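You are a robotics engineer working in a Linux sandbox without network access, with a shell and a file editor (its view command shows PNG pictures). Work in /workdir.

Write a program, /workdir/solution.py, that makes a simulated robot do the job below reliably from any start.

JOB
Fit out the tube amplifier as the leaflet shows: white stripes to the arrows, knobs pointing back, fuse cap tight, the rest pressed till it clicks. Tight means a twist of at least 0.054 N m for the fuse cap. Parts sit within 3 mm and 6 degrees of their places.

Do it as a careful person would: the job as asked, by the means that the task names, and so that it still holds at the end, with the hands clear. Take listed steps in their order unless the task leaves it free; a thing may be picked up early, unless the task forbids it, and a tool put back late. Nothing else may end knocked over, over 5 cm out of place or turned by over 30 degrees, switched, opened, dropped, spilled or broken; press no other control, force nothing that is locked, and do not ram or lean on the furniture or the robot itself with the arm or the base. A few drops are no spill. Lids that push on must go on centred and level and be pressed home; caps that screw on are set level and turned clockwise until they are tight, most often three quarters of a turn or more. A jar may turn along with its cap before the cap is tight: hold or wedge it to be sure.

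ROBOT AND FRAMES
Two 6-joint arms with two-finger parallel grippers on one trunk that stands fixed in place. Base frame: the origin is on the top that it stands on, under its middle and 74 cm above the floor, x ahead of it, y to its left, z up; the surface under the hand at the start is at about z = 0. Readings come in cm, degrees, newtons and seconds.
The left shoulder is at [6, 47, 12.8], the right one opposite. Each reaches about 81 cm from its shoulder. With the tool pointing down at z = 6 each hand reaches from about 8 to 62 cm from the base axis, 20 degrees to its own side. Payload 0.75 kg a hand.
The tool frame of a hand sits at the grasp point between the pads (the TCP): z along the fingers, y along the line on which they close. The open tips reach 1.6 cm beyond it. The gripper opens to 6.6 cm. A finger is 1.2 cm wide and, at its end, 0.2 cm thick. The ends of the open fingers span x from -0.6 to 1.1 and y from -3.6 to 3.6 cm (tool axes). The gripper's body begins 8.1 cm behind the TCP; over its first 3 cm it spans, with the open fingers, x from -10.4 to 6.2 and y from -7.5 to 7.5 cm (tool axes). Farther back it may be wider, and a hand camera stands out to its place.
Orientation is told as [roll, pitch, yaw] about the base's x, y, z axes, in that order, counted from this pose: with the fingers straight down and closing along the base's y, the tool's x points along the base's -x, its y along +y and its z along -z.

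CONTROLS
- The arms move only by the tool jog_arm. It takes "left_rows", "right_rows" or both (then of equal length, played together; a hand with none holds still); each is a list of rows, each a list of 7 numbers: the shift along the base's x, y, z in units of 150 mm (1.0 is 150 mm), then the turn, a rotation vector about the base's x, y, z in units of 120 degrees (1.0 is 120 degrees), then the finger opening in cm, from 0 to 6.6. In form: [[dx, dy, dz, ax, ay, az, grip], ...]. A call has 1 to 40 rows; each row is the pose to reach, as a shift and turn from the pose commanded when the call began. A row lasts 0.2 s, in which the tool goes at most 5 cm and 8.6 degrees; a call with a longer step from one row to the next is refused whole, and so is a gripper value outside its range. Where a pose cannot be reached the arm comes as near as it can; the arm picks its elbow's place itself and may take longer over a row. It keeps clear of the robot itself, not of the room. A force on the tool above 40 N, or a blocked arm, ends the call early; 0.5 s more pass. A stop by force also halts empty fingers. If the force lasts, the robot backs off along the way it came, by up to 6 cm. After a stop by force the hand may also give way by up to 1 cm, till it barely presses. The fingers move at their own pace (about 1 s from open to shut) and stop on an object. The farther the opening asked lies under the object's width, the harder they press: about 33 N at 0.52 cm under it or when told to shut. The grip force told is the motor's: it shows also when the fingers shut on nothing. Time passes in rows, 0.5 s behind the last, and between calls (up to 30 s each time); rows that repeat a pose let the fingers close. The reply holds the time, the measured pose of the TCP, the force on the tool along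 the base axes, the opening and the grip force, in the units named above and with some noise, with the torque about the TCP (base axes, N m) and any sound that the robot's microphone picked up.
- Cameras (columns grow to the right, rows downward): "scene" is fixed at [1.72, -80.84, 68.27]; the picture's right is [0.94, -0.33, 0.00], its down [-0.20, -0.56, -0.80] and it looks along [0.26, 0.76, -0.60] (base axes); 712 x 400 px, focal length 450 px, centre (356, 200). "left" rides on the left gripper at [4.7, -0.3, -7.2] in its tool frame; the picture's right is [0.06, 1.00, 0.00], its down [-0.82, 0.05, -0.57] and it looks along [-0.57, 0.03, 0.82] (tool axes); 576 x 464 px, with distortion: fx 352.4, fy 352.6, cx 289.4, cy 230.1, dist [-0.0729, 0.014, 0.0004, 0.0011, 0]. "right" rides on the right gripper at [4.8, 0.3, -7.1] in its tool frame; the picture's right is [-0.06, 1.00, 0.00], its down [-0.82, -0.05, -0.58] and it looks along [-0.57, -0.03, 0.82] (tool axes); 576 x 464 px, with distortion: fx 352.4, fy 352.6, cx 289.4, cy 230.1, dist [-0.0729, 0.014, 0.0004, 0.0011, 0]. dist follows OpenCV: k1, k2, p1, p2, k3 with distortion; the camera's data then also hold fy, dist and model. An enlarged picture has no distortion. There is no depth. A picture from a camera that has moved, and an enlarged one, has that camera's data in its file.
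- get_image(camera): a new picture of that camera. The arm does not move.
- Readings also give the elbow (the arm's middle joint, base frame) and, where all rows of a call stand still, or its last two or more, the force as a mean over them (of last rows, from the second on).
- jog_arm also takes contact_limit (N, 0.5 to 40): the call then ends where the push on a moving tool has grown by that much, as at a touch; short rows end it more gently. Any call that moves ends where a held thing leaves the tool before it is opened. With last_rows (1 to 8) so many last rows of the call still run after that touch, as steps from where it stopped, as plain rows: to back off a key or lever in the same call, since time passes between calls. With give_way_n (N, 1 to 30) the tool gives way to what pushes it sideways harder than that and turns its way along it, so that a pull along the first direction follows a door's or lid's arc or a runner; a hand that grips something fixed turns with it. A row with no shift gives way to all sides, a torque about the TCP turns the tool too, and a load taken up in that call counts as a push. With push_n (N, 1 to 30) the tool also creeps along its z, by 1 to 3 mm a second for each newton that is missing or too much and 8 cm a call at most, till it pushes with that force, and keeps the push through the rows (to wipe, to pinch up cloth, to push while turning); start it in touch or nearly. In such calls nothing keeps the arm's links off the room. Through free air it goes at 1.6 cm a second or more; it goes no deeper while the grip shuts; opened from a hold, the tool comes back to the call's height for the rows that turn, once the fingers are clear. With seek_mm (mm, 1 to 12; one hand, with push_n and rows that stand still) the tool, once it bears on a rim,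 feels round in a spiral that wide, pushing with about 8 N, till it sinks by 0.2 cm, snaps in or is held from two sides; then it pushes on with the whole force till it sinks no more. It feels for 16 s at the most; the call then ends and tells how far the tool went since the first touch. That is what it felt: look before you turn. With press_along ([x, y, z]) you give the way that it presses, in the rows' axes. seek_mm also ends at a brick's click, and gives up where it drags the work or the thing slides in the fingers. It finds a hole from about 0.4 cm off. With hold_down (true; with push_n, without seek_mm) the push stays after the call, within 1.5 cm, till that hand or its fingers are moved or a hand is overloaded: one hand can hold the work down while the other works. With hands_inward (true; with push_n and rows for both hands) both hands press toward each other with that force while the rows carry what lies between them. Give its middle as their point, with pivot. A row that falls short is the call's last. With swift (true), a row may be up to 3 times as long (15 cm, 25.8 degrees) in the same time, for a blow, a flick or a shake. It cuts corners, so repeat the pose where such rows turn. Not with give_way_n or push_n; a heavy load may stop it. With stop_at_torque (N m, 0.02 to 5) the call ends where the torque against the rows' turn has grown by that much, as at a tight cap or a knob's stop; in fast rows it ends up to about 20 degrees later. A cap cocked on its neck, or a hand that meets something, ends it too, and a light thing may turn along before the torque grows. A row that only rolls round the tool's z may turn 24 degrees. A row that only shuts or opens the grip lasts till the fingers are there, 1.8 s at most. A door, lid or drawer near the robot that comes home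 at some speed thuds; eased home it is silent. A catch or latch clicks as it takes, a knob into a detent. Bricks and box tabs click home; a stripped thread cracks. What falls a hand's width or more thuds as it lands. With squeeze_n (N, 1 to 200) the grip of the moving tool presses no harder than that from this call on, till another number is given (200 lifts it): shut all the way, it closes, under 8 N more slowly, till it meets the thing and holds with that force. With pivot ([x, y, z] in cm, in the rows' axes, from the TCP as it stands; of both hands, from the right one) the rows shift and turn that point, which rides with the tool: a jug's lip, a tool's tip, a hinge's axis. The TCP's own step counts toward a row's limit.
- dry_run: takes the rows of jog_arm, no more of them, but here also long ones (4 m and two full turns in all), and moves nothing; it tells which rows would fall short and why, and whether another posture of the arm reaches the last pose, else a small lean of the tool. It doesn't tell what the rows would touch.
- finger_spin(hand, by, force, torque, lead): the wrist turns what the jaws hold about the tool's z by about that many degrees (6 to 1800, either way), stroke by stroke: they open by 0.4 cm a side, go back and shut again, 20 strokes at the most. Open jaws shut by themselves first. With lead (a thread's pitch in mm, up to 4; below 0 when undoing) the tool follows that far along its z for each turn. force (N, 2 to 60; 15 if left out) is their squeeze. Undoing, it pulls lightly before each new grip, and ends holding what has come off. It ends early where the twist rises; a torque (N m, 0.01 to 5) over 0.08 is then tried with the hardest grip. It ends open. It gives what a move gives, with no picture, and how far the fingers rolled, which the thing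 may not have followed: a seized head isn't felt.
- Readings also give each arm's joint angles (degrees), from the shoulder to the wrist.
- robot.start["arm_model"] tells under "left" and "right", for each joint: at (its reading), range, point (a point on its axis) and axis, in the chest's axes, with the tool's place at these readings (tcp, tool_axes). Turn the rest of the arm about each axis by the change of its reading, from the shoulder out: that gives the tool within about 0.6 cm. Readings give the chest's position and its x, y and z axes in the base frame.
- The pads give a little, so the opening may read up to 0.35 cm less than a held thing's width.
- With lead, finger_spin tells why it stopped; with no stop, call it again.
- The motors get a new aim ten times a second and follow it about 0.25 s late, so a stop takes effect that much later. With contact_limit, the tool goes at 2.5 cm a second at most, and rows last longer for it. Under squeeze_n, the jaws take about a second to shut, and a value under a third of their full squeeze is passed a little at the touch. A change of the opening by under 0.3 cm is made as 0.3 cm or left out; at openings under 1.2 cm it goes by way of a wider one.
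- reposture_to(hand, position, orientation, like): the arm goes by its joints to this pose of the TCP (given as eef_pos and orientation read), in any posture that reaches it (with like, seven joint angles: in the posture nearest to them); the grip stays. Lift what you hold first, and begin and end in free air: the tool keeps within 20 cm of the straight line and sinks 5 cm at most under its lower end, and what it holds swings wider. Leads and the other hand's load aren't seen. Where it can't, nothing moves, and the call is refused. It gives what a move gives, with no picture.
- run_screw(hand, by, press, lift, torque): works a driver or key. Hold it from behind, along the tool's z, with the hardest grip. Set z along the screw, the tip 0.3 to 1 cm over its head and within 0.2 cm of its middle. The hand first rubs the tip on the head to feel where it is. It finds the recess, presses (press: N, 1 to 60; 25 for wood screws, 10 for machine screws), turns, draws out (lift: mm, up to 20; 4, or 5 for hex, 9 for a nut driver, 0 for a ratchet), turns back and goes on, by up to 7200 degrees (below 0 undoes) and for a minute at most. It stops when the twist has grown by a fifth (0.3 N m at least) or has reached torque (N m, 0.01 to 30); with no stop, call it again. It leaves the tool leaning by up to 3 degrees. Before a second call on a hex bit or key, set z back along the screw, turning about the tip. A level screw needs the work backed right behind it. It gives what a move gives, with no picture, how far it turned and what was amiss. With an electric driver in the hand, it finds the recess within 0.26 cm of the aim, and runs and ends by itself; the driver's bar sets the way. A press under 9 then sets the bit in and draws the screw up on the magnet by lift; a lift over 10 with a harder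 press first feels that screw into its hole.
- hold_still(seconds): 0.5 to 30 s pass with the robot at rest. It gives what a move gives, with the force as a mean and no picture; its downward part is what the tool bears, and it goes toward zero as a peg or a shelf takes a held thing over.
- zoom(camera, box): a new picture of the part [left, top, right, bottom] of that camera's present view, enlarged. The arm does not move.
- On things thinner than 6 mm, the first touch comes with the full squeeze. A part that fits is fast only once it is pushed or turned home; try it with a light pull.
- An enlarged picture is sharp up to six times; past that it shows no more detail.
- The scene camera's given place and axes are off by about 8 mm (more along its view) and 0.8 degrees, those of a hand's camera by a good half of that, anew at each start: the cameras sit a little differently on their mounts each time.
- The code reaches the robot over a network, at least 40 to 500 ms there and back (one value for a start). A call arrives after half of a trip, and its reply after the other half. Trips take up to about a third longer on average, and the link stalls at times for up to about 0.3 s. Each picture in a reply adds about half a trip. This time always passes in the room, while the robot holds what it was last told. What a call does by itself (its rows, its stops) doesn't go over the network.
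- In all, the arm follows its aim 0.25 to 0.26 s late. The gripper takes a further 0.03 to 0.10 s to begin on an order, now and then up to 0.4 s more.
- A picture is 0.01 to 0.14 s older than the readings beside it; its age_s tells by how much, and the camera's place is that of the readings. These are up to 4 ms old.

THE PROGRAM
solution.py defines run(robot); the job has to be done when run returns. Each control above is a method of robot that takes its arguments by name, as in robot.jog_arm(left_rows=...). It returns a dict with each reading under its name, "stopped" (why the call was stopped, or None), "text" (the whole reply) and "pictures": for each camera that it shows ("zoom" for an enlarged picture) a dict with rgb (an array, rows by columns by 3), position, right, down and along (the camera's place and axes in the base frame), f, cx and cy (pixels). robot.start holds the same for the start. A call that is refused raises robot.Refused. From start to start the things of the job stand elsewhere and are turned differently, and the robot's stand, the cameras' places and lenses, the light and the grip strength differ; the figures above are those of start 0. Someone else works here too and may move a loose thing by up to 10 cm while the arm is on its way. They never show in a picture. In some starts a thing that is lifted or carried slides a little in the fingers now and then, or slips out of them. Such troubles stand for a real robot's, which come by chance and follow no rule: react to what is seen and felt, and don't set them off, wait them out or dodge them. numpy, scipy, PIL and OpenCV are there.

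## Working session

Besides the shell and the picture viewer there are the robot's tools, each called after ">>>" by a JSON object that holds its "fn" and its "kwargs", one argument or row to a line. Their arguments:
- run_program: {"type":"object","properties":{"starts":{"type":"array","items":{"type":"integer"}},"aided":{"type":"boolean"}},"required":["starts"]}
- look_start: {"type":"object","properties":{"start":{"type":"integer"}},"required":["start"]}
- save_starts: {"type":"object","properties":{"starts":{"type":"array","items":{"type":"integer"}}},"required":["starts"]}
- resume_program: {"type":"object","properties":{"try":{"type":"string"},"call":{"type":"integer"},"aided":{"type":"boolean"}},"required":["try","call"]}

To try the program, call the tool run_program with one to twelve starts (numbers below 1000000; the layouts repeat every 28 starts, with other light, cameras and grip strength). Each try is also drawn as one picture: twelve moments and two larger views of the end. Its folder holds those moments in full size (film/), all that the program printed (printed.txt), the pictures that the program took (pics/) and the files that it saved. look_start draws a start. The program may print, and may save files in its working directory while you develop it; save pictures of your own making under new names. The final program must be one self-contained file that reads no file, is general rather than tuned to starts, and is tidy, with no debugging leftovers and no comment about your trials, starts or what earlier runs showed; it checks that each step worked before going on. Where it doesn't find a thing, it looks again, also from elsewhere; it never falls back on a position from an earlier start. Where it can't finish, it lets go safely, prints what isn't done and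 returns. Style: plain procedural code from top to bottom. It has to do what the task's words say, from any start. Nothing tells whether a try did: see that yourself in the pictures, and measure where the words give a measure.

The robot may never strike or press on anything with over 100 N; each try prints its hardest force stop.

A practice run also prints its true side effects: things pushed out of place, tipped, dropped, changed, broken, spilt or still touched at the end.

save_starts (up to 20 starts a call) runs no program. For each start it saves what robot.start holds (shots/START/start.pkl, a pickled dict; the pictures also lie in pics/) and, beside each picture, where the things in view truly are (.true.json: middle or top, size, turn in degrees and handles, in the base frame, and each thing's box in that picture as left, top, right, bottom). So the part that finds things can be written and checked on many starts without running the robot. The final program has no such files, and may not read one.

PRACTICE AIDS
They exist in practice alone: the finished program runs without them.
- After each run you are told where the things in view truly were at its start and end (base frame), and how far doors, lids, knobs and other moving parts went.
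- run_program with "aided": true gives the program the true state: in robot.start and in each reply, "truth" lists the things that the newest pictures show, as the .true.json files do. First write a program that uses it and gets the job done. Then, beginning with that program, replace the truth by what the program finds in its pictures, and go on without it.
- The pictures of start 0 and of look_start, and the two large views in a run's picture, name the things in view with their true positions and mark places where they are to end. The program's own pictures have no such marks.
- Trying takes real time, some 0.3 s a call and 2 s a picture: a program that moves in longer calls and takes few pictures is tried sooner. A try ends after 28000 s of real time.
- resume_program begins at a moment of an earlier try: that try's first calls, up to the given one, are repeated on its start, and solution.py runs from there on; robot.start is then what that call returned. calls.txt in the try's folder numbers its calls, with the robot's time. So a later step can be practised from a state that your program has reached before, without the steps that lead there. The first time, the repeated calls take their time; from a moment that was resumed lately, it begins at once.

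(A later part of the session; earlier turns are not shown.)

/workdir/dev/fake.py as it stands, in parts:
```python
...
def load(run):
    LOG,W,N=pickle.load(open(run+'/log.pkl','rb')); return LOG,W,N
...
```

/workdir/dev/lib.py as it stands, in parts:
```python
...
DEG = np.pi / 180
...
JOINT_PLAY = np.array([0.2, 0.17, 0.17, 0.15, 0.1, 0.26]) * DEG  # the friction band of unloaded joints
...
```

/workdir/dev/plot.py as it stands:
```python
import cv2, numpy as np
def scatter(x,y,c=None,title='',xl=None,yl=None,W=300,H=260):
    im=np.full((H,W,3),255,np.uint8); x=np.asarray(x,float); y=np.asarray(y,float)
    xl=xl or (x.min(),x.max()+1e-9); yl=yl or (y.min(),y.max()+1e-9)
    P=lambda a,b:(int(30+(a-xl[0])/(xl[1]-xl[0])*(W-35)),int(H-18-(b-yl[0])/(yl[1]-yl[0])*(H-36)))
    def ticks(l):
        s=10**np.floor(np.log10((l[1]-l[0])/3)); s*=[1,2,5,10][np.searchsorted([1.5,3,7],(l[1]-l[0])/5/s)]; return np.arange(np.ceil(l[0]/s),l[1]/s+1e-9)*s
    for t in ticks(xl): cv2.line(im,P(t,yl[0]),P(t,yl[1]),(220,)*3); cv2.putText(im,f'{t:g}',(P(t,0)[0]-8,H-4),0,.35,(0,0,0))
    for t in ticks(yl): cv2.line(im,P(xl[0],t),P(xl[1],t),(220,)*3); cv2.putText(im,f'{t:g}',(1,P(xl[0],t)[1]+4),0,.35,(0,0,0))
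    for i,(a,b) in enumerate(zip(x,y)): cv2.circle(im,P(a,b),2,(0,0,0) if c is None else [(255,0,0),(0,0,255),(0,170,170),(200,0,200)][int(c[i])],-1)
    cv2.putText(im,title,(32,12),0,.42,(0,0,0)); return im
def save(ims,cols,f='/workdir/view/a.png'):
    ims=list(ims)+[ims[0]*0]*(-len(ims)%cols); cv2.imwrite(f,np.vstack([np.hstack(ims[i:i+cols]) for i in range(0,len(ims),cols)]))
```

View /workdir/view/a.png

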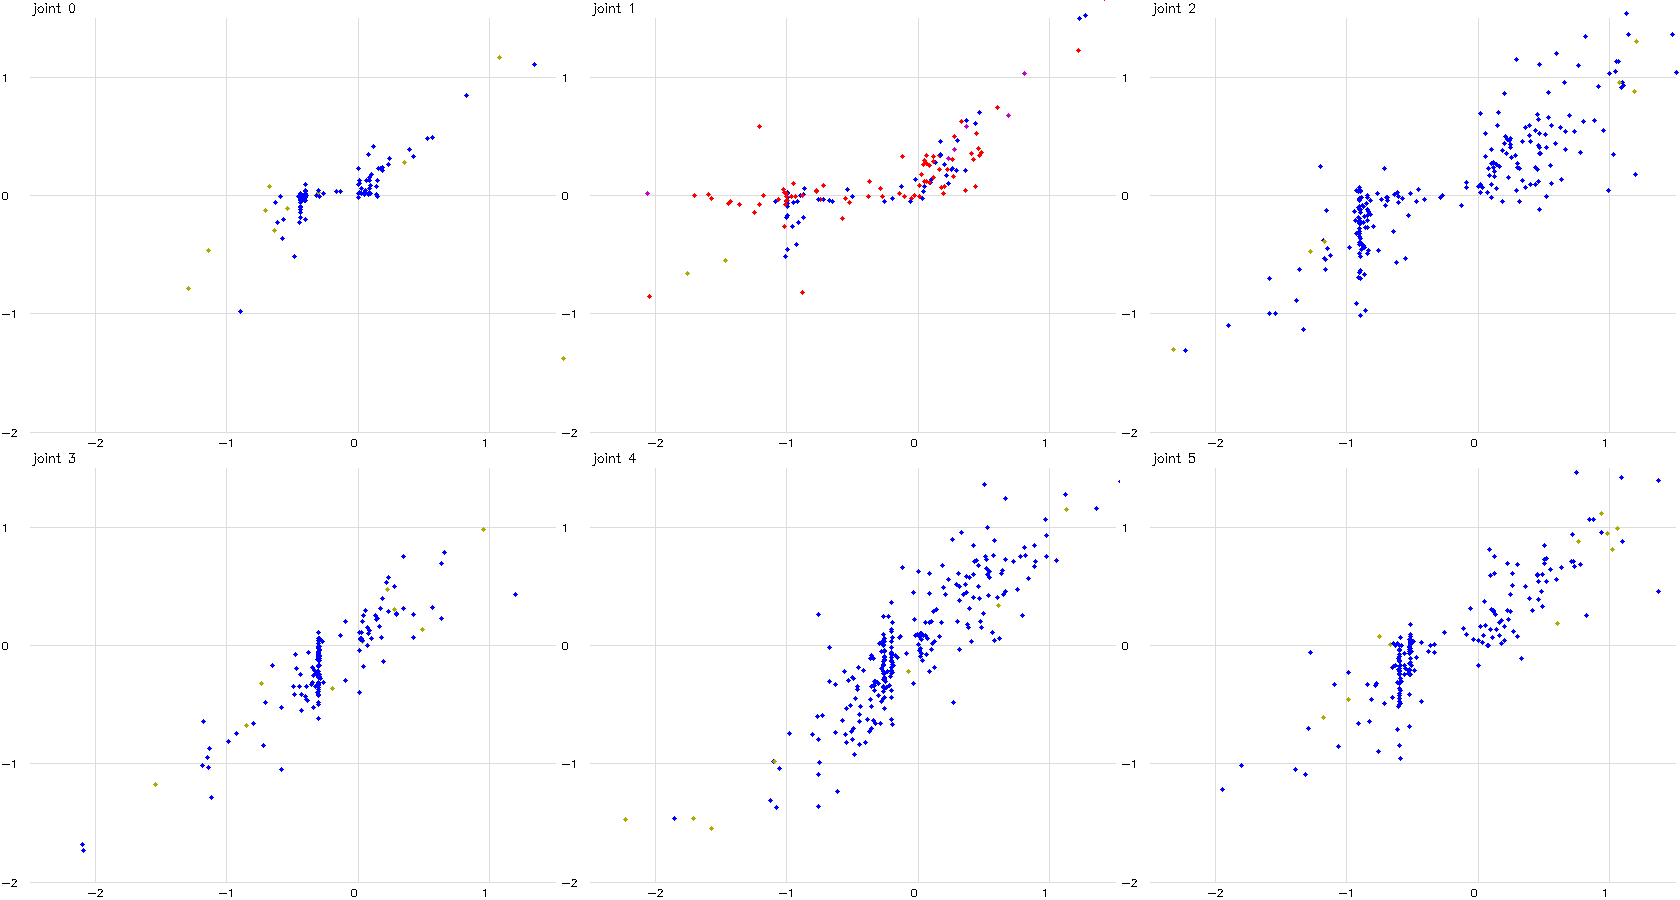

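```bash
cd /workdir && cat > dev/t51.py <<'E'
from data import *
import plot
ALL=pickle.load(open('dev/lags.pkl','rb'))
R=[];ims=[];QQ=[]
for Q,q,q0,sag,free,n,j in ALL:
    dq=q-q0; res=Q-q-np.sign(dq)*(JOINT_PLAY/DEG+.42*abs(sag)); ok=(abs(dq)>1).all(1)&free
    R.append(res[ok]); QQ.append(np.c_[q,dq,n][ok])
    m=(abs(dq[1:,4])>.4)&(abs(dq[:-1,4])>.4)&free[1:]&free[:-1]; small=abs(dq[1:]).max(1)<3
    print('auto j4: small',np.corrcoef(res[1:][m&small,4],res[:-1][m&small,4])[0,1].round(2),(m&small).sum(),'large',np.corrcoef(res[1:][m&~small,4],res[:-1][m&~small,4])[0,1].round(2),'sd small',res[1:][m&small,4].std().round(2))
for k in range(6): ims.append(plot.scatter(QQ[0][:,k].tolist()+QQ[1][:,k].tolist(),np.r_[R[0][:,k],R[1][:,k]],[0]*len(R[0])+[1]*len(R[1]),f'res vs q{k}',yl=(-.8,.8)))
R=np.vstack(R); QQ=np.vstack(QQ); print(len(R),R.std(0)); print(np.corrcoef(R.T))
for k in range(6): ims.append(plot.scatter(QQ[:,6+k],R[:,k],None,f'res vs dq{k}',yl=(-.8,.8),xl=(-30,30)))
plot.save(ims,6)
E
rm -f view/a.png; OMP_NUM_THREADS=1 python3 dev/t51.py
```

```text
auto j4: small -0.32 3 large 0.15 sd small 0.26
auto j4: small 0.24 24 large 0.16 sd small 0.24
auto j4: small -0.57 13 large 0.09 sd small 0.17
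auto j4: small 0.24 16 large 0.02 sd small 0.27
auto j4: small 0.22 13 large 0.17 sd small 0.17
auto j4: small 0.18 12 large 0.26 sd small 0.2
auto j4: small 0.33 15 large 0.01 sd small 0.45
auto j4: small 0.03 15 large 0.06 sd small 0.27
723 [0.22 0.2  0.29 0.27 0.23 0.29]
[[ 1.   -0.05  0.04 -0.27 -0.    0.59]
 [-0.05  1.   -0.68  0.05  0.34  0.02]
 [ 0.04 -0.68  1.   -0.02 -0.6  -0.09]
 [-0.27  0.05 -0.02  1.   -0.01 -0.38]
 [-0.    0.34 -0.6  -0.01  1.    0.06]
 [ 0.59  0.02 -0.09 -0.38  0.06  1.  ]]
```

View /workdir/view/a.png

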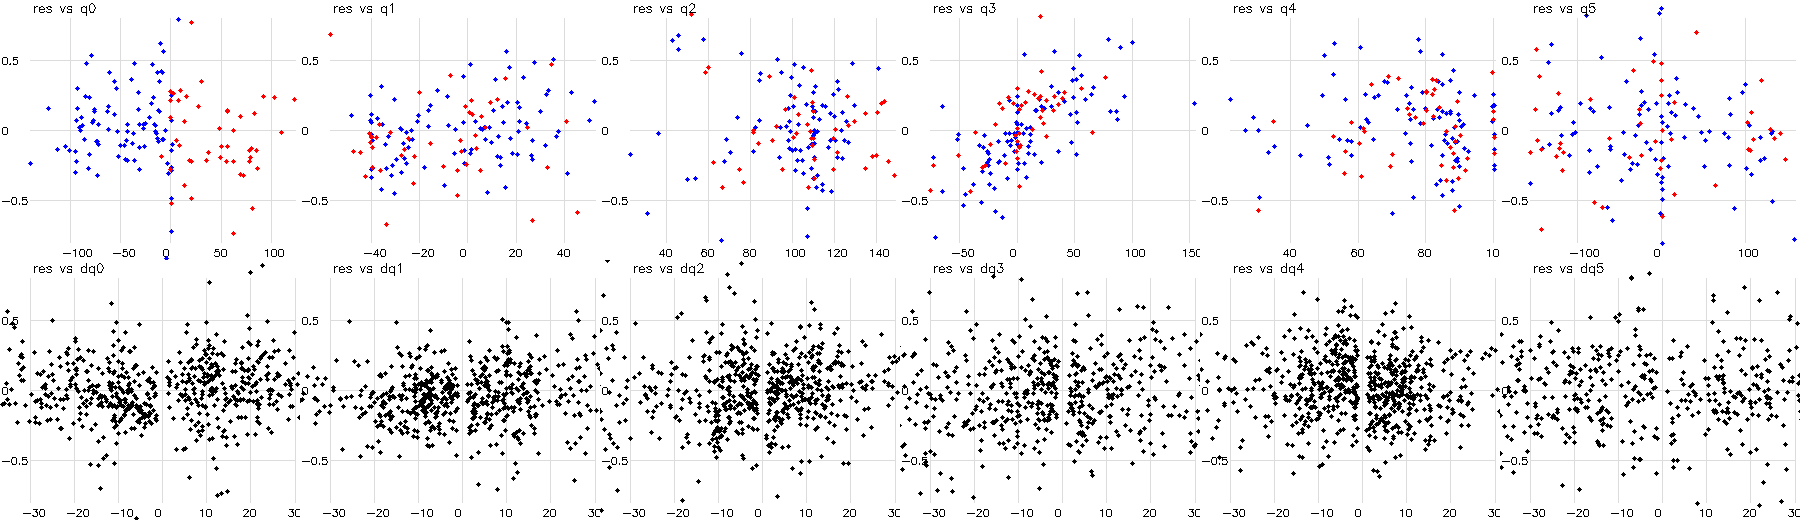

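```bash
cd /workdir; wc -l src/*; cat src/01_geometry.py src/02_space.py src/03_motion.py
```

```text
   177 src/01_geometry.py
   131 src/02_space.py
   196 src/03_motion.py
   109 src/04_pictures.py
   218 src/05_chassis.py
   116 src/06_parts.py
   176 src/07_finding.py
   151 src/08_fitting.py
   113 src/09_setup.py
   178 src/10_looking.py
   154 src/11_planning.py
   190 src/12_handling.py
   200 src/13_seating.py
    65 src/14_job.py
  2174 total
"""Fit out the tube amplifier with two arms and their hand cameras.

The arms are first calibrated on the lettering of the chassis and the table is surveyed. Each part is
then found, picked up, passed to the other hand where reach or grasp ask for it, measured in the
fingers, pressed or screwed home and checked. Lengths are in cm, angles in radians, poses 4x4 matrices.
"""
import itertools

import cv2
import numpy as np
from scipy.sparse.csgraph import dijkstra
from scipy.spatial.transform import Rotation

DEG = np.pi / 180
X, Y, Z = 0, 1, 2
HANDS = ('left', 'right')
OTHER = {'left': 'right', 'right': 'left'}
RANDOM = np.random.default_rng(1)
cv2.setNumThreads(1)

world = {}  # all that is known about the robot and the table; filled in by begin()


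class Setback(Exception):
    """A step did not work out; the message tells what was seen or felt."""


# ---------------------------------------------------------------- poses

def turn(axis, angle):
    """Rotation about a coordinate axis; an array of angles gives an array of poses."""
    angle = np.asarray(angle, float)
    pose = np.zeros(angle.shape + (4, 4)) + np.eye(4)
    i, j = (axis + 1) % 3, (axis + 2) % 3
    pose[..., i, i] = pose[..., j, j] = np.cos(angle)
    pose[..., j, i] = np.sin(angle)
    pose[..., i, j] = -np.sin(angle)
    return pose


def shift(x, y, z):
    offset = np.stack(np.broadcast_arrays(x, y, z), -1)
    pose = np.zeros(offset.shape[:-1] + (4, 4)) + np.eye(4)
    pose[..., :3, 3] = offset
    return pose


def frame(rotation, origin):
    pose = np.zeros(np.shape(rotation)[:-2] + (4, 4)) + np.eye(4)
    pose[..., :3, :3] = rotation
    pose[..., :3, 3] = origin
    return pose


def inverse(pose):
    back = np.swapaxes(pose[..., :3, :3], -1, -2)
    return frame(back, -(back @ pose[..., :3, 3:])[..., 0])


def nudge(step):
    """Pose from six numbers: a rotation vector and a shift."""
    step = np.asarray(step, float)
    return frame(Rotation.from_rotvec(step[..., :3]).as_matrix(), step[..., 3:])


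def rotation_vector(pose):
    return Rotation.from_matrix(pose[..., :3, :3]).as_rotvec()


def difference(a, b):
    """Rotation vector and shift, in base axes, that lead from pose a to pose b."""
    return np.concatenate([rotation_vector(b @ inverse(a)), b[..., :3, 3] - a[..., :3, 3]], -1)


def apply(pose, points):
    """Points (n, 3) carried by one pose or by each of an array of poses."""
    points = np.asarray(points, float)
    if points.ndim == 1:
        return pose[..., :3, :3] @ points + pose[..., :3, 3]
    return points @ np.swapaxes(pose[..., :3, :3], -1, -2) + pose[..., None, :3, 3]


def length(vectors):
    return np.sqrt(np.square(vectors).sum(-1))


def unit(vectors):
    return vectors / np.maximum(length(vectors), 1e-9)[..., None]


def wrap(angle):
    return (angle + np.pi) % (2 * np.pi) - np.pi


def heading(vector):
    return np.arctan2(vector[..., Y], vector[..., X])


def angle_between(a, b):
    return np.arccos(np.clip((unit(a) * unit(b)).sum(-1), -1, 1))


def grid(*values):
    """All combinations of the values, as one flat array for each."""
    return [a.ravel() for a in np.meshgrid(*values, indexing='ij')]


def solve(residuals, size, rounds=6, outlier=2.0, start=None):
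    """Robust Gauss-Newton fit of parameters with a unit normal prior; gives them and their covariance."""
    values = np.zeros(size) if start is None else start
    for _ in range(rounds):
        now = residuals(values)
        slope = np.array([residuals(values + 1e-3 * e) - now for e in np.eye(size)]).T / 1e-3
        weight = 1 / (1 + (now / outlier) ** 2)
        normal = slope.T @ (slope * weight[:, None]) + np.eye(size)
        values = values - np.linalg.solve(normal, slope.T @ (weight * now) + values)
    return values, np.linalg.inv(normal)


# ---------------------------------------------------------------- kinematics

UPPER_ARM, ELBOW_STEP, FOREARM, HAND_LENGTH = 30.0, 5.955, 30.0, 19.97
SHOULDER = {'left': np.array([6, 47, 12.8]), 'right': np.array([6, -47, 12.8])}
JOINT_SIGN = {'left': np.array([-1, 1, 1, -1, 1, -1]), 'right': np.ones(6)}
JOINT_LOW = np.array([-150, -98, 21, -168, 12, -168]) * DEG
JOINT_HIGH = np.array([150, 66, 170, 168, 120, 168]) * DEG
JOINT_PLAY = np.array([0.2, 0.17, 0.17, 0.15, 0.1, 0.26]) * DEG  # the friction band of unloaded joints
JOINT_STIFFNESS = np.array([75, 230, 190, 40, 75, 22])  # N m per radian
FINGERS_DOWN = turn(Y, np.pi)


def links(hand, q):
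    """Poses of upper arm, forearm and tool as the motors would tell them."""
    upper = shift(*SHOULDER[hand]) @ turn(Z, q[..., 0]) @ turn(Y, q[..., 1])
    fore = upper @ shift(ELBOW_STEP, 0, UPPER_ARM) @ turn(Y, q[..., 2])
    wrist = fore @ shift(0, 0, FOREARM) @ turn(Z, q[..., 3]) @ turn(Y, q[..., 4]) @ turn(Z, q[..., 5])
    return upper, fore, wrist @ shift(0, 0, HAND_LENGTH)


def true_links(hand, q):
    arm = world[hand]
    upper, fore, tool = (arm['base'] @ link for link in links(hand, q + arm['offset']))
    return upper, fore, tool @ arm['fingers']


def tool_pose(hand, q=None):
    """Where the tool truly is at these joint readings, or now."""
    return true_links(hand, world[hand]['q'] if q is None else q)[2]


def joints_for(hand, pose):
    """Joint readings that bring the tool truly to the pose, and whether they are within reach."""
    pose = inverse(world[hand]['base']) @ pose @ inverse(world[hand]['fingers'])
    wrist = pose[..., :3, 3] - HAND_LENGTH * pose[..., :3, 2] - SHOULDER[hand]
    upper, lean = np.hypot(UPPER_ARM, ELBOW_STEP), np.arctan2(ELBOW_STEP, UPPER_ARM)
    cosine = (length(wrist) ** 2 - upper ** 2 - FOREARM ** 2) / (2 * upper * FOREARM)
    bend = np.arccos(np.clip(cosine, -1, 1))
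    waist = heading(wrist)
    shoulder = (np.arctan2(length(wrist[..., :2]), wrist[..., Z]) - lean
                - np.arctan2(FOREARM * np.sin(bend), upper + FOREARM * np.cos(bend)))
    rest = turn(Y, -shoulder - bend - lean) @ turn(Z, -waist) @ pose
    q = np.stack([waist, shoulder, bend + lean, heading(rest[..., :3, 2]), np.arccos(np.clip(rest[..., 2, 2], -1, 1)),
                  np.arctan2(rest[..., 2, 1], -rest[..., 2, 0])], -1) - world[hand]['offset']
    return q, joint_margin(q) > 0


def joint_margin(q):
    return np.minimum(q - JOINT_LOW, JOINT_HIGH - q).min(-1)


def refine_joints(hand, q, told, precision):
    """Sharpen coarse joint readings with the finer tool pose that is told beside them."""
    def residuals(step):
        return difference(links(hand, q + step * 0.3 * DEG)[2], told) / np.repeat(precision, 3)
    return q + solve(residuals, 6, rounds=2, outlier=1e6)[0] * 0.3 * DEG


# ---------------------------------------------------------------- room to move

OPEN = 6.6
FINGER_TIP = 1.6
BODY_BALLS = np.array([(0, y, -9.5, 1.9) for y in range(-6, 7, 2)] + [
    (5, 0, -8.4, 1.3), (3, 0, -9.2, 1.3), (-8.8, -0.8, -11.3, 2.9), (-8.8, 0.8, -11.3, 2.9), (-5, 0, -12.5, 2),
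    (0, 0, -12.5, 3.3), (0, 0, -16.5, 3)], float)
UPPER_BALLS = np.array([(0, 0, z, 4) for z in (5, 11, 17, 23, 29)], float)
FORE_BALLS = np.array([(0, 0, z, radius) for z, radius in ((30, 4.2), (26, 4), (22, 3.7), (17, 3.7), (12, 4), (6, 5), (0, 5.5))])
ARM_BALL_COUNT = len(FORE_BALLS) + len(UPPER_BALLS)
TABLE_LEFT, TABLE_BACK = 59, 72  # walls may stand right behind these edges


def finger_balls(opening, dense=False):
    """Both fingers as balls (x, y, z, radius) in the tool frame."""
    height = np.array([0.15, 0.55, 1.1, 1.8, 2.7, 3.9, 5.3, 6.8, 8.4])
    radius = np.array([0.15, 0.22, 0.32, 0.45, 0.6, 0.78, 0.95, 0.95, 0.9])
    if dense:
        height, radius = (np.interp(np.arange(0, 8.1, 0.25), np.arange(9), values) for values in (height, radius))
    across = np.minimum(0.65 + 0.3 * height, 2.75) - radius
    rails = np.linspace(-1, 1, 5 if dense else 3)
    return np.vstack([np.c_[0.1 + rail * across, side * (opening / 2 + 0.08 * height + radius), FINGER_TIP - height, radius]
                      [:4 if rail == 0 and not dense else None] for side in (-1, 1) for rail in rails])


def gripper_balls(opening):
    return np.vstack([finger_balls(opening), BODY_BALLS])


def carry(pose, balls):
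    """Balls carried by one pose or by each of an array of poses."""
    centres = apply(pose, balls[:, :3])
    return np.concatenate([centres, np.broadcast_to(balls[:, 3:], centres.shape[:-1] + (1,))], -1)


def arm_balls(hand, q=None, opening=None, load=None):
    """An arm as balls in the base frame, the gripper's (and its load's) first."""
    upper, fore, tool = true_links(hand, world[hand]['q'] if q is None else q)
    front = gripper_balls(world[hand]['width'] if opening is None else opening)
    front = front if load is None else np.vstack([front, load])
    return np.concatenate([carry(tool, front), carry(fore, FORE_BALLS), carry(upper, UPPER_BALLS)], -2)


def box(pose, half):
    return {'pose': pose, 'into': inverse(pose), 'half': np.array(half, float), 'round': False}


def cylinder(pose, radius, low, high):
    return dict(box(pose @ shift(0, 0, (low + high) / 2), (radius, radius, (high - low) / 2)), round=True)


def distance_to(solid, points):
    """Signed distance of points from a box or cylinder."""
    local = np.abs(points @ solid['into'][:3, :3].T + solid['into'][:3, 3])
    if solid['round']:
        local[..., X] = np.hypot(local[..., X], local[..., Y])
        local[..., Y] = -1e3
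    local -= solid['half']
    x, y, z = local[..., X], local[..., Y], local[..., Z]
    outside = np.sqrt(np.maximum(x, 0) ** 2 + np.maximum(y, 0) ** 2 + np.maximum(z, 0) ** 2)
    return outside + np.minimum(np.maximum(np.maximum(x, y), z), 0)


def gap_to_solids(balls, solids, enough=4.0):
    """Least distance of each set of balls from the solids; more than `enough` is not told apart."""
    gap = np.full(balls.shape[:-1], enough)
    centres, radius = balls[..., :3].reshape(-1, 3), balls[..., 3].ravel()
    lowest = centres[:, Z] - radius - enough
    for solid in solids:
        extent = np.abs(solid['pose'][:3, :3]) @ solid['half']
        near = np.flatnonzero(lowest < solid['pose'][Z, 3] + extent[Z])
        for axis in (X, Y):
            near = near[np.abs(centres[near, axis] - solid['pose'][axis, 3]) < extent[axis] + radius[near] + enough]
        gap.flat[near] = np.minimum(gap.flat[near], distance_to(solid, centres[near]) - radius[near])
    return gap.min(-1)


def gap_at(points, solids):
    return gap_to_solids(np.concatenate([points, 0 * points[..., :1]], -1)[..., None, :], solids)


def gap_between(a, b):
    """Least distance between sets of balls; leading dimensions broadcast."""
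    a, b = a.astype(np.float32), b.astype(np.float32)
    square = (np.square(a[..., :3]).sum(-1)[..., None] + np.square(b[..., :3]).sum(-1)[..., None, :]
              - 2 * a[..., :3] @ np.swapaxes(b[..., :3], -1, -2))
    return (np.sqrt(np.maximum(square, 0)) - a[..., 3, None] - b[..., None, :, 3]).min((-1, -2))


def robot_stand():
    """The arms' pedestals and the post between them."""
    solids = [cylinder(np.eye(4), 5.2, 0, 5.5), cylinder(np.eye(4), 4.2, 0, 13), cylinder(shift(-12, 0, 0), 9, 54, 76),
              cylinder(shift(0.5, 0, 11) @ turn(Y, -21 * DEG), 3.5, 0, 55)]
    for x, y, _ in SHOULDER.values():
        solids += [cylinder(shift(x, y, 0), 11, 0, 1), cylinder(shift(x, y, 0), 6.5, 0, 17)]
    return solids


def surroundings(without=()):
    """Everything on the table as boxes and cylinders, leaving out the given parts."""
    solids = robot_stand() + world['fixtures']
    for part in world['parts']:
        if part['holder'] is None and not any(part is other for other in without):
            solids += part_solids(part['kind'], part['pose'])
    return solids


def load_of(hand):
    """The held part as balls in the tool frame, if there is one."""
    for part in world['parts']:
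        if part['holder'] == hand:
            return carry(part['in_tool'], part_balls(part['kind']))
    return None


def clearance(hand, q, solids, opening=None, load=None, other=True):
    """Least distance of an arm from the solids, the table, itself and the other arm, for each row of q."""
    gaps, pedestal = [], cylinder(shift(*SHOULDER[hand][:2], 0), 18, 0, 20)  # the robot keeps its hand out of this
    for some in np.array_split(q.reshape(-1, 6), q.size // 1200 + 1):
        balls = arm_balls(hand, some, opening, load)
        front, _, behind = np.split(balls, [-ARM_BALL_COUNT, 2 - ARM_BALL_COUNT], axis=1)
        walls = np.minimum(np.minimum(TABLE_BACK - balls[..., X], TABLE_LEFT - balls[..., Y]), balls[..., Z])
        gap = np.minimum(gap_to_solids(balls[:, :-len(UPPER_BALLS)], solids), (walls - balls[..., 3]).min(-1))
        gap = np.minimum(gap, gap_between(front, behind))
        gap = np.minimum(gap, distance_to(pedestal, apply(tool_pose(hand, some), (0, 0, -12))))
        if other:
            gap = np.minimum(gap, gap_between(balls, arm_balls(OTHER[hand], load=load_of(OTHER[hand]))))
        gaps.append(gap)
    return np.concatenate(gaps).reshape(q.shape[:-1])


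# ---------------------------------------------------------------- motion

REST = np.array([0, -40, 110, 0, 100, 0]) * DEG
REST_ROWS = 4  # rows that the joints need to creep to their aim


def take_readings(reply):
    """Note where the arms are."""
    for hand in HANDS:
        arm = world[hand]
        q = np.array(reply[hand + '_joint angles'])[[0, 1, 3, 4, 5, 6]] * DEG * JOINT_SIGN[hand]
        told = frame(Rotation.from_euler('xyz', reply[hand + '_orientation'], degrees=True).as_matrix()
                     @ FINGERS_DOWN[:3, :3], reply[hand + '_eef_pos'])
        arm['q'] = refine_joints(hand, q, told, (0.05 * DEG, 0.01))
        arm['width'] = reply[hand + '_width']
        arm['force'] = np.array(reply[hand + '_force'])
    world['clicks'] += 'snap' in reply.get('heard', '')
    for part in world['parts']:
        if part['holder'] is not None and world[part['holder']]['width'] < 0.5 * part['width']:
            forget(part)
            raise Setback(f"the {part['kind']} slipped out of the fingers")
    return reply


def forget(part):
    world['parts'] = [other for other in world['parts'] if other is not part]


def sag_at(q):
    """How far the soft joints give under the arm's weight."""
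    fore = q[..., 1] + q[..., 2]
    hand_reach = np.sin(fore) * np.cos(q[..., 4]) + np.cos(fore) * np.sin(q[..., 4]) * np.cos(q[..., 3])
    elbow = 0.55 * np.sin(fore) + 0.11 * hand_reach
    sag = np.zeros(q.shape)
    sag[..., 1], sag[..., 2] = elbow + np.sin(q[..., 1] + 0.2), 1.15 * elbow
    return sag * DEG


def within_play(q, lead):
    """As much of a lead as the joints' friction, which grows with their load, can hold back."""
    play = JOINT_PLAY + 0.42 * np.abs(sag_at(q))
    return np.clip(lead, -play, play)


def command_for(hand, q, lead):
    """The pose to command so that the joints come to rest at q."""
    return links(hand, q + lead - sag_at(q))[2]


def jog(hand, path, strain=None, **options):
    """Command a list of joint positions, each joint leading by its play in the way that it goes.

    `strain` is how far beyond that the joints are commanded in order to push on something.
    """
    arm = world[hand]
    leads = [arm['lead']]
    for q, step in zip(path, np.diff([arm['q']] + list(path), axis=0)):
        leads.append(within_play(q, leads[-1] + 8 * step))
    ramp = np.minimum(np.arange(1, len(path) + 1) / max(len(path) - 2, 1), 1)[:, None]
    beyond = leads[1:] + arm['strain'] + ramp * ((0 if strain is None else strain) - arm['strain'])
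    steps = difference(command_for(hand, arm['q'], arm['lead'] + arm['strain']), command_for(hand, np.array(path), beyond))
    rows = np.c_[steps[:, 3:] / 15, steps[:, :3] / (120 * DEG), np.full(len(steps), arm['grip'])]
    arm.update(lead=np.zeros(6), strain=np.zeros(6))
    reply = take_readings(world['robot'].jog_arm(**{hand + '_rows': rows.tolist()}, **options))
    reply['cut_short'] = bool(reply['stopped']) or 'out of reach' in reply['text']
    if not reply['cut_short']:
        arm['lead'] = within_play(arm['q'], path[-1] + leads[-1] - arm['q'])
        arm['strain'] = (path[-1] + beyond[-1] - arm['q'] - arm['lead']) * (strain is not None)
    return reply


def strain_for(hand, point, force):
    """How far the soft joints have to be commanded beyond where they are to bear on a point with a force."""
    q, riding = world[hand]['q'], apply(inverse(tool_pose(hand)), point)
    levers = (apply(tool_pose(hand, q + 1e-4 * np.eye(6)), riding) - point) / 1e-4
    return levers @ force / 100 / JOINT_STIFFNESS


def in_steps(hand, start, goal, stride):
    """Joint positions on the straight way from start (left out) to goal, at most a stride of the tool apart."""
    fine = start + (goal - start) * np.linspace(0, 1, 21)[:, None]
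    tools = links(hand, fine)[2]
    steps = difference(tools[:-1], tools[1:])
    count = int(20 * max(length(steps[:, 3:]).max() / stride, length(steps[:, :3]).max() / (6.5 * DEG))) + 1
    return start + (goal - start) * np.linspace(0, 1, count + 1)[1:, None]


def follow(hand, corners, stride=3.5):
    """Go through the joint positions in straight lines; a stop on the way is a setback."""
    for corner in corners:
        for _ in range(8):
            path = in_steps(hand, world[hand]['q'], corner, stride)
            reply = jog(hand, list(path[:24]) + [path[:24][-1]] * REST_ROWS)
            if reply['stopped']:
                raise Setback(f"the {hand} arm was stopped: {reply['stopped']}")
            if len(path) <= 24 or reply['cut_short']:
                break
        off = difference(tool_pose(hand), tool_pose(hand, corner))
        if length(off[:3]) > 8 * DEG or length(off[3:]) > 3.5:
            raise Setback(f'the {hand} arm fell short of its aim')


def way_is_clear(hand, start, goal, solids, margin):
    path, load = in_steps(hand, start, goal, 1.2), load_of(hand)
    return all(clearance(hand, some, solids, load=load).min() > margin for some in (path[len(path) // 12::6], path))


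def find_way(hand, start, goal, margin=1.5):
    """Corners of a free way between two joint positions, through a roadmap whose edges are tried when needed."""
    solids, load, ends = surroundings(), load_of(hand), np.array([start, goal])
    margins = np.minimum(margin, 0.8 * clearance(hand, ends, solids, load=load) - 0.02)
    if way_is_clear(hand, start, goal, solids, margin):
        return [goal]
    tools = tool_pose(hand, ends)[:, None]
    steps = np.array([2, 5, 10, 16])
    escapes = np.concatenate([shift(0, 0, steps) @ tools, tools @ shift(0, 0, -steps)], 1).reshape(-1, 4, 4)
    escapes, ok = joints_for(hand, escapes)
    share, spread = RANDOM.uniform(0, 1, (300, 1)).round(1), RANDOM.uniform(5, 40, (300, 1)) * DEG
    scatter = start + share * (goal - start) + spread * RANDOM.normal([0, -0.4, -0.2, 0, 0, 0], 0.7, (300, 6))
    nodes = np.vstack([escapes[ok], np.clip(scatter, JOINT_LOW, JOINT_HIGH)])
    nodes = np.vstack([ends, nodes[clearance(hand, nodes, solids, load=load) > margin + 0.2]])
    margins = np.r_[margins, np.full(len(nodes) - 2, margin)]
    cost = length((nodes[:, None] - nodes) * [2, 2, 1.5, 0.7, 0.7, 0.5]) ** 1.4 + 0.15
    tried = np.zeros(cost.shape, bool)
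    for _ in range(150):
        before, route = dijkstra(cost, indices=1, return_predecessors=True)[1], [0]
        while route[-1] > -1 and route[-1] != 1:
            route.append(before[route[-1]])
        if route[-1] != 1:
            break
        for a, b in zip(route, route[1:]):
            if not tried[a, b] and not way_is_clear(hand, nodes[a], nodes[b], solids, min(margins[a], margins[b])):
                cost[a, b] = cost[b, a] = np.inf
                break
            tried[a, b] = True
        else:
            return shortened(hand, list(nodes[route]), solids, margin)
    return None


def shortened(hand, corners, solids, margin):
    """The corners after the first, without those that can be cut."""
    kept = corners[:1]
    for corner, after in zip(corners[1:], corners[2:]):
        if not way_is_clear(hand, kept[-1], after, solids, margin):
            kept.append(corner)
    return kept[1:] + corners[-1:]


def travel(hand, goal):
    """Go to a joint position round whatever is in the way; the other arm makes room if it has to."""
    way = find_way(hand, world[hand]['q'], goal)
    if way is None and np.abs(world[OTHER[hand]]['q'] - REST).max() > 5 * DEG and goal is not REST:
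        travel(OTHER[hand], REST)
        way = find_way(hand, world[hand]['q'], goal)
    if way is None:
        raise Setback(f'there is no free way for the {hand} arm')
    follow(hand, way)


def line_to(hand, goal, stride):
    """Joint positions that lead the tool in a straight line from where it is to a pose."""
    start = tool_pose(hand)
    step = difference(start, goal)
    count = int(max(length(step[3:]) / stride, length(step[:3]) / (5 * DEG))) + 1
    share = np.linspace(0, 1, count + 1)[1:, None]
    poses = frame(nudge(step * share)[:, :3, :3] @ start[:3, :3], start[:3, 3] + step[3:] * share)
    path = joints_for(hand, poses)[0]
    if np.abs(np.diff(np.vstack([world[hand]['q'], path]), axis=0)).max() > 35 * DEG or joint_margin(path[-1]) < -5 * DEG:
        raise Setback(f'the {hand} arm cannot go straight there')
    return list(path)


def glide(hand, goal, stride=1.5, **options):
    """Move the tool in a straight line."""
    path = line_to(hand, goal, stride)
    return jog(hand, path + path[-1:] * REST_ROWS, **options)


def settle(hand, goal, within=0.06, point=(0, 0, 0), tries=6):
    """Correct the tool's pose until a point that rides with it is where it should be; gives what is left."""
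    for remaining in range(tries, -1, -1):
        now = tool_pose(hand)
        off = max(length(apply(goal, point) - apply(now, point)), 5 * length(difference(now, goal)[:3]))
        if off < within or remaining == 0:
            return off
        glide(hand, goal)


def set_fingers(hand, opening, **options):
    """Open or shut the fingers and wait for them; gives the width that they reach."""
    world[hand]['grip'] = float(np.clip(opening, 0, OPEN))
    jog(hand, [world[hand]['q']] * 3, **options)
    return world[hand]['width']
```

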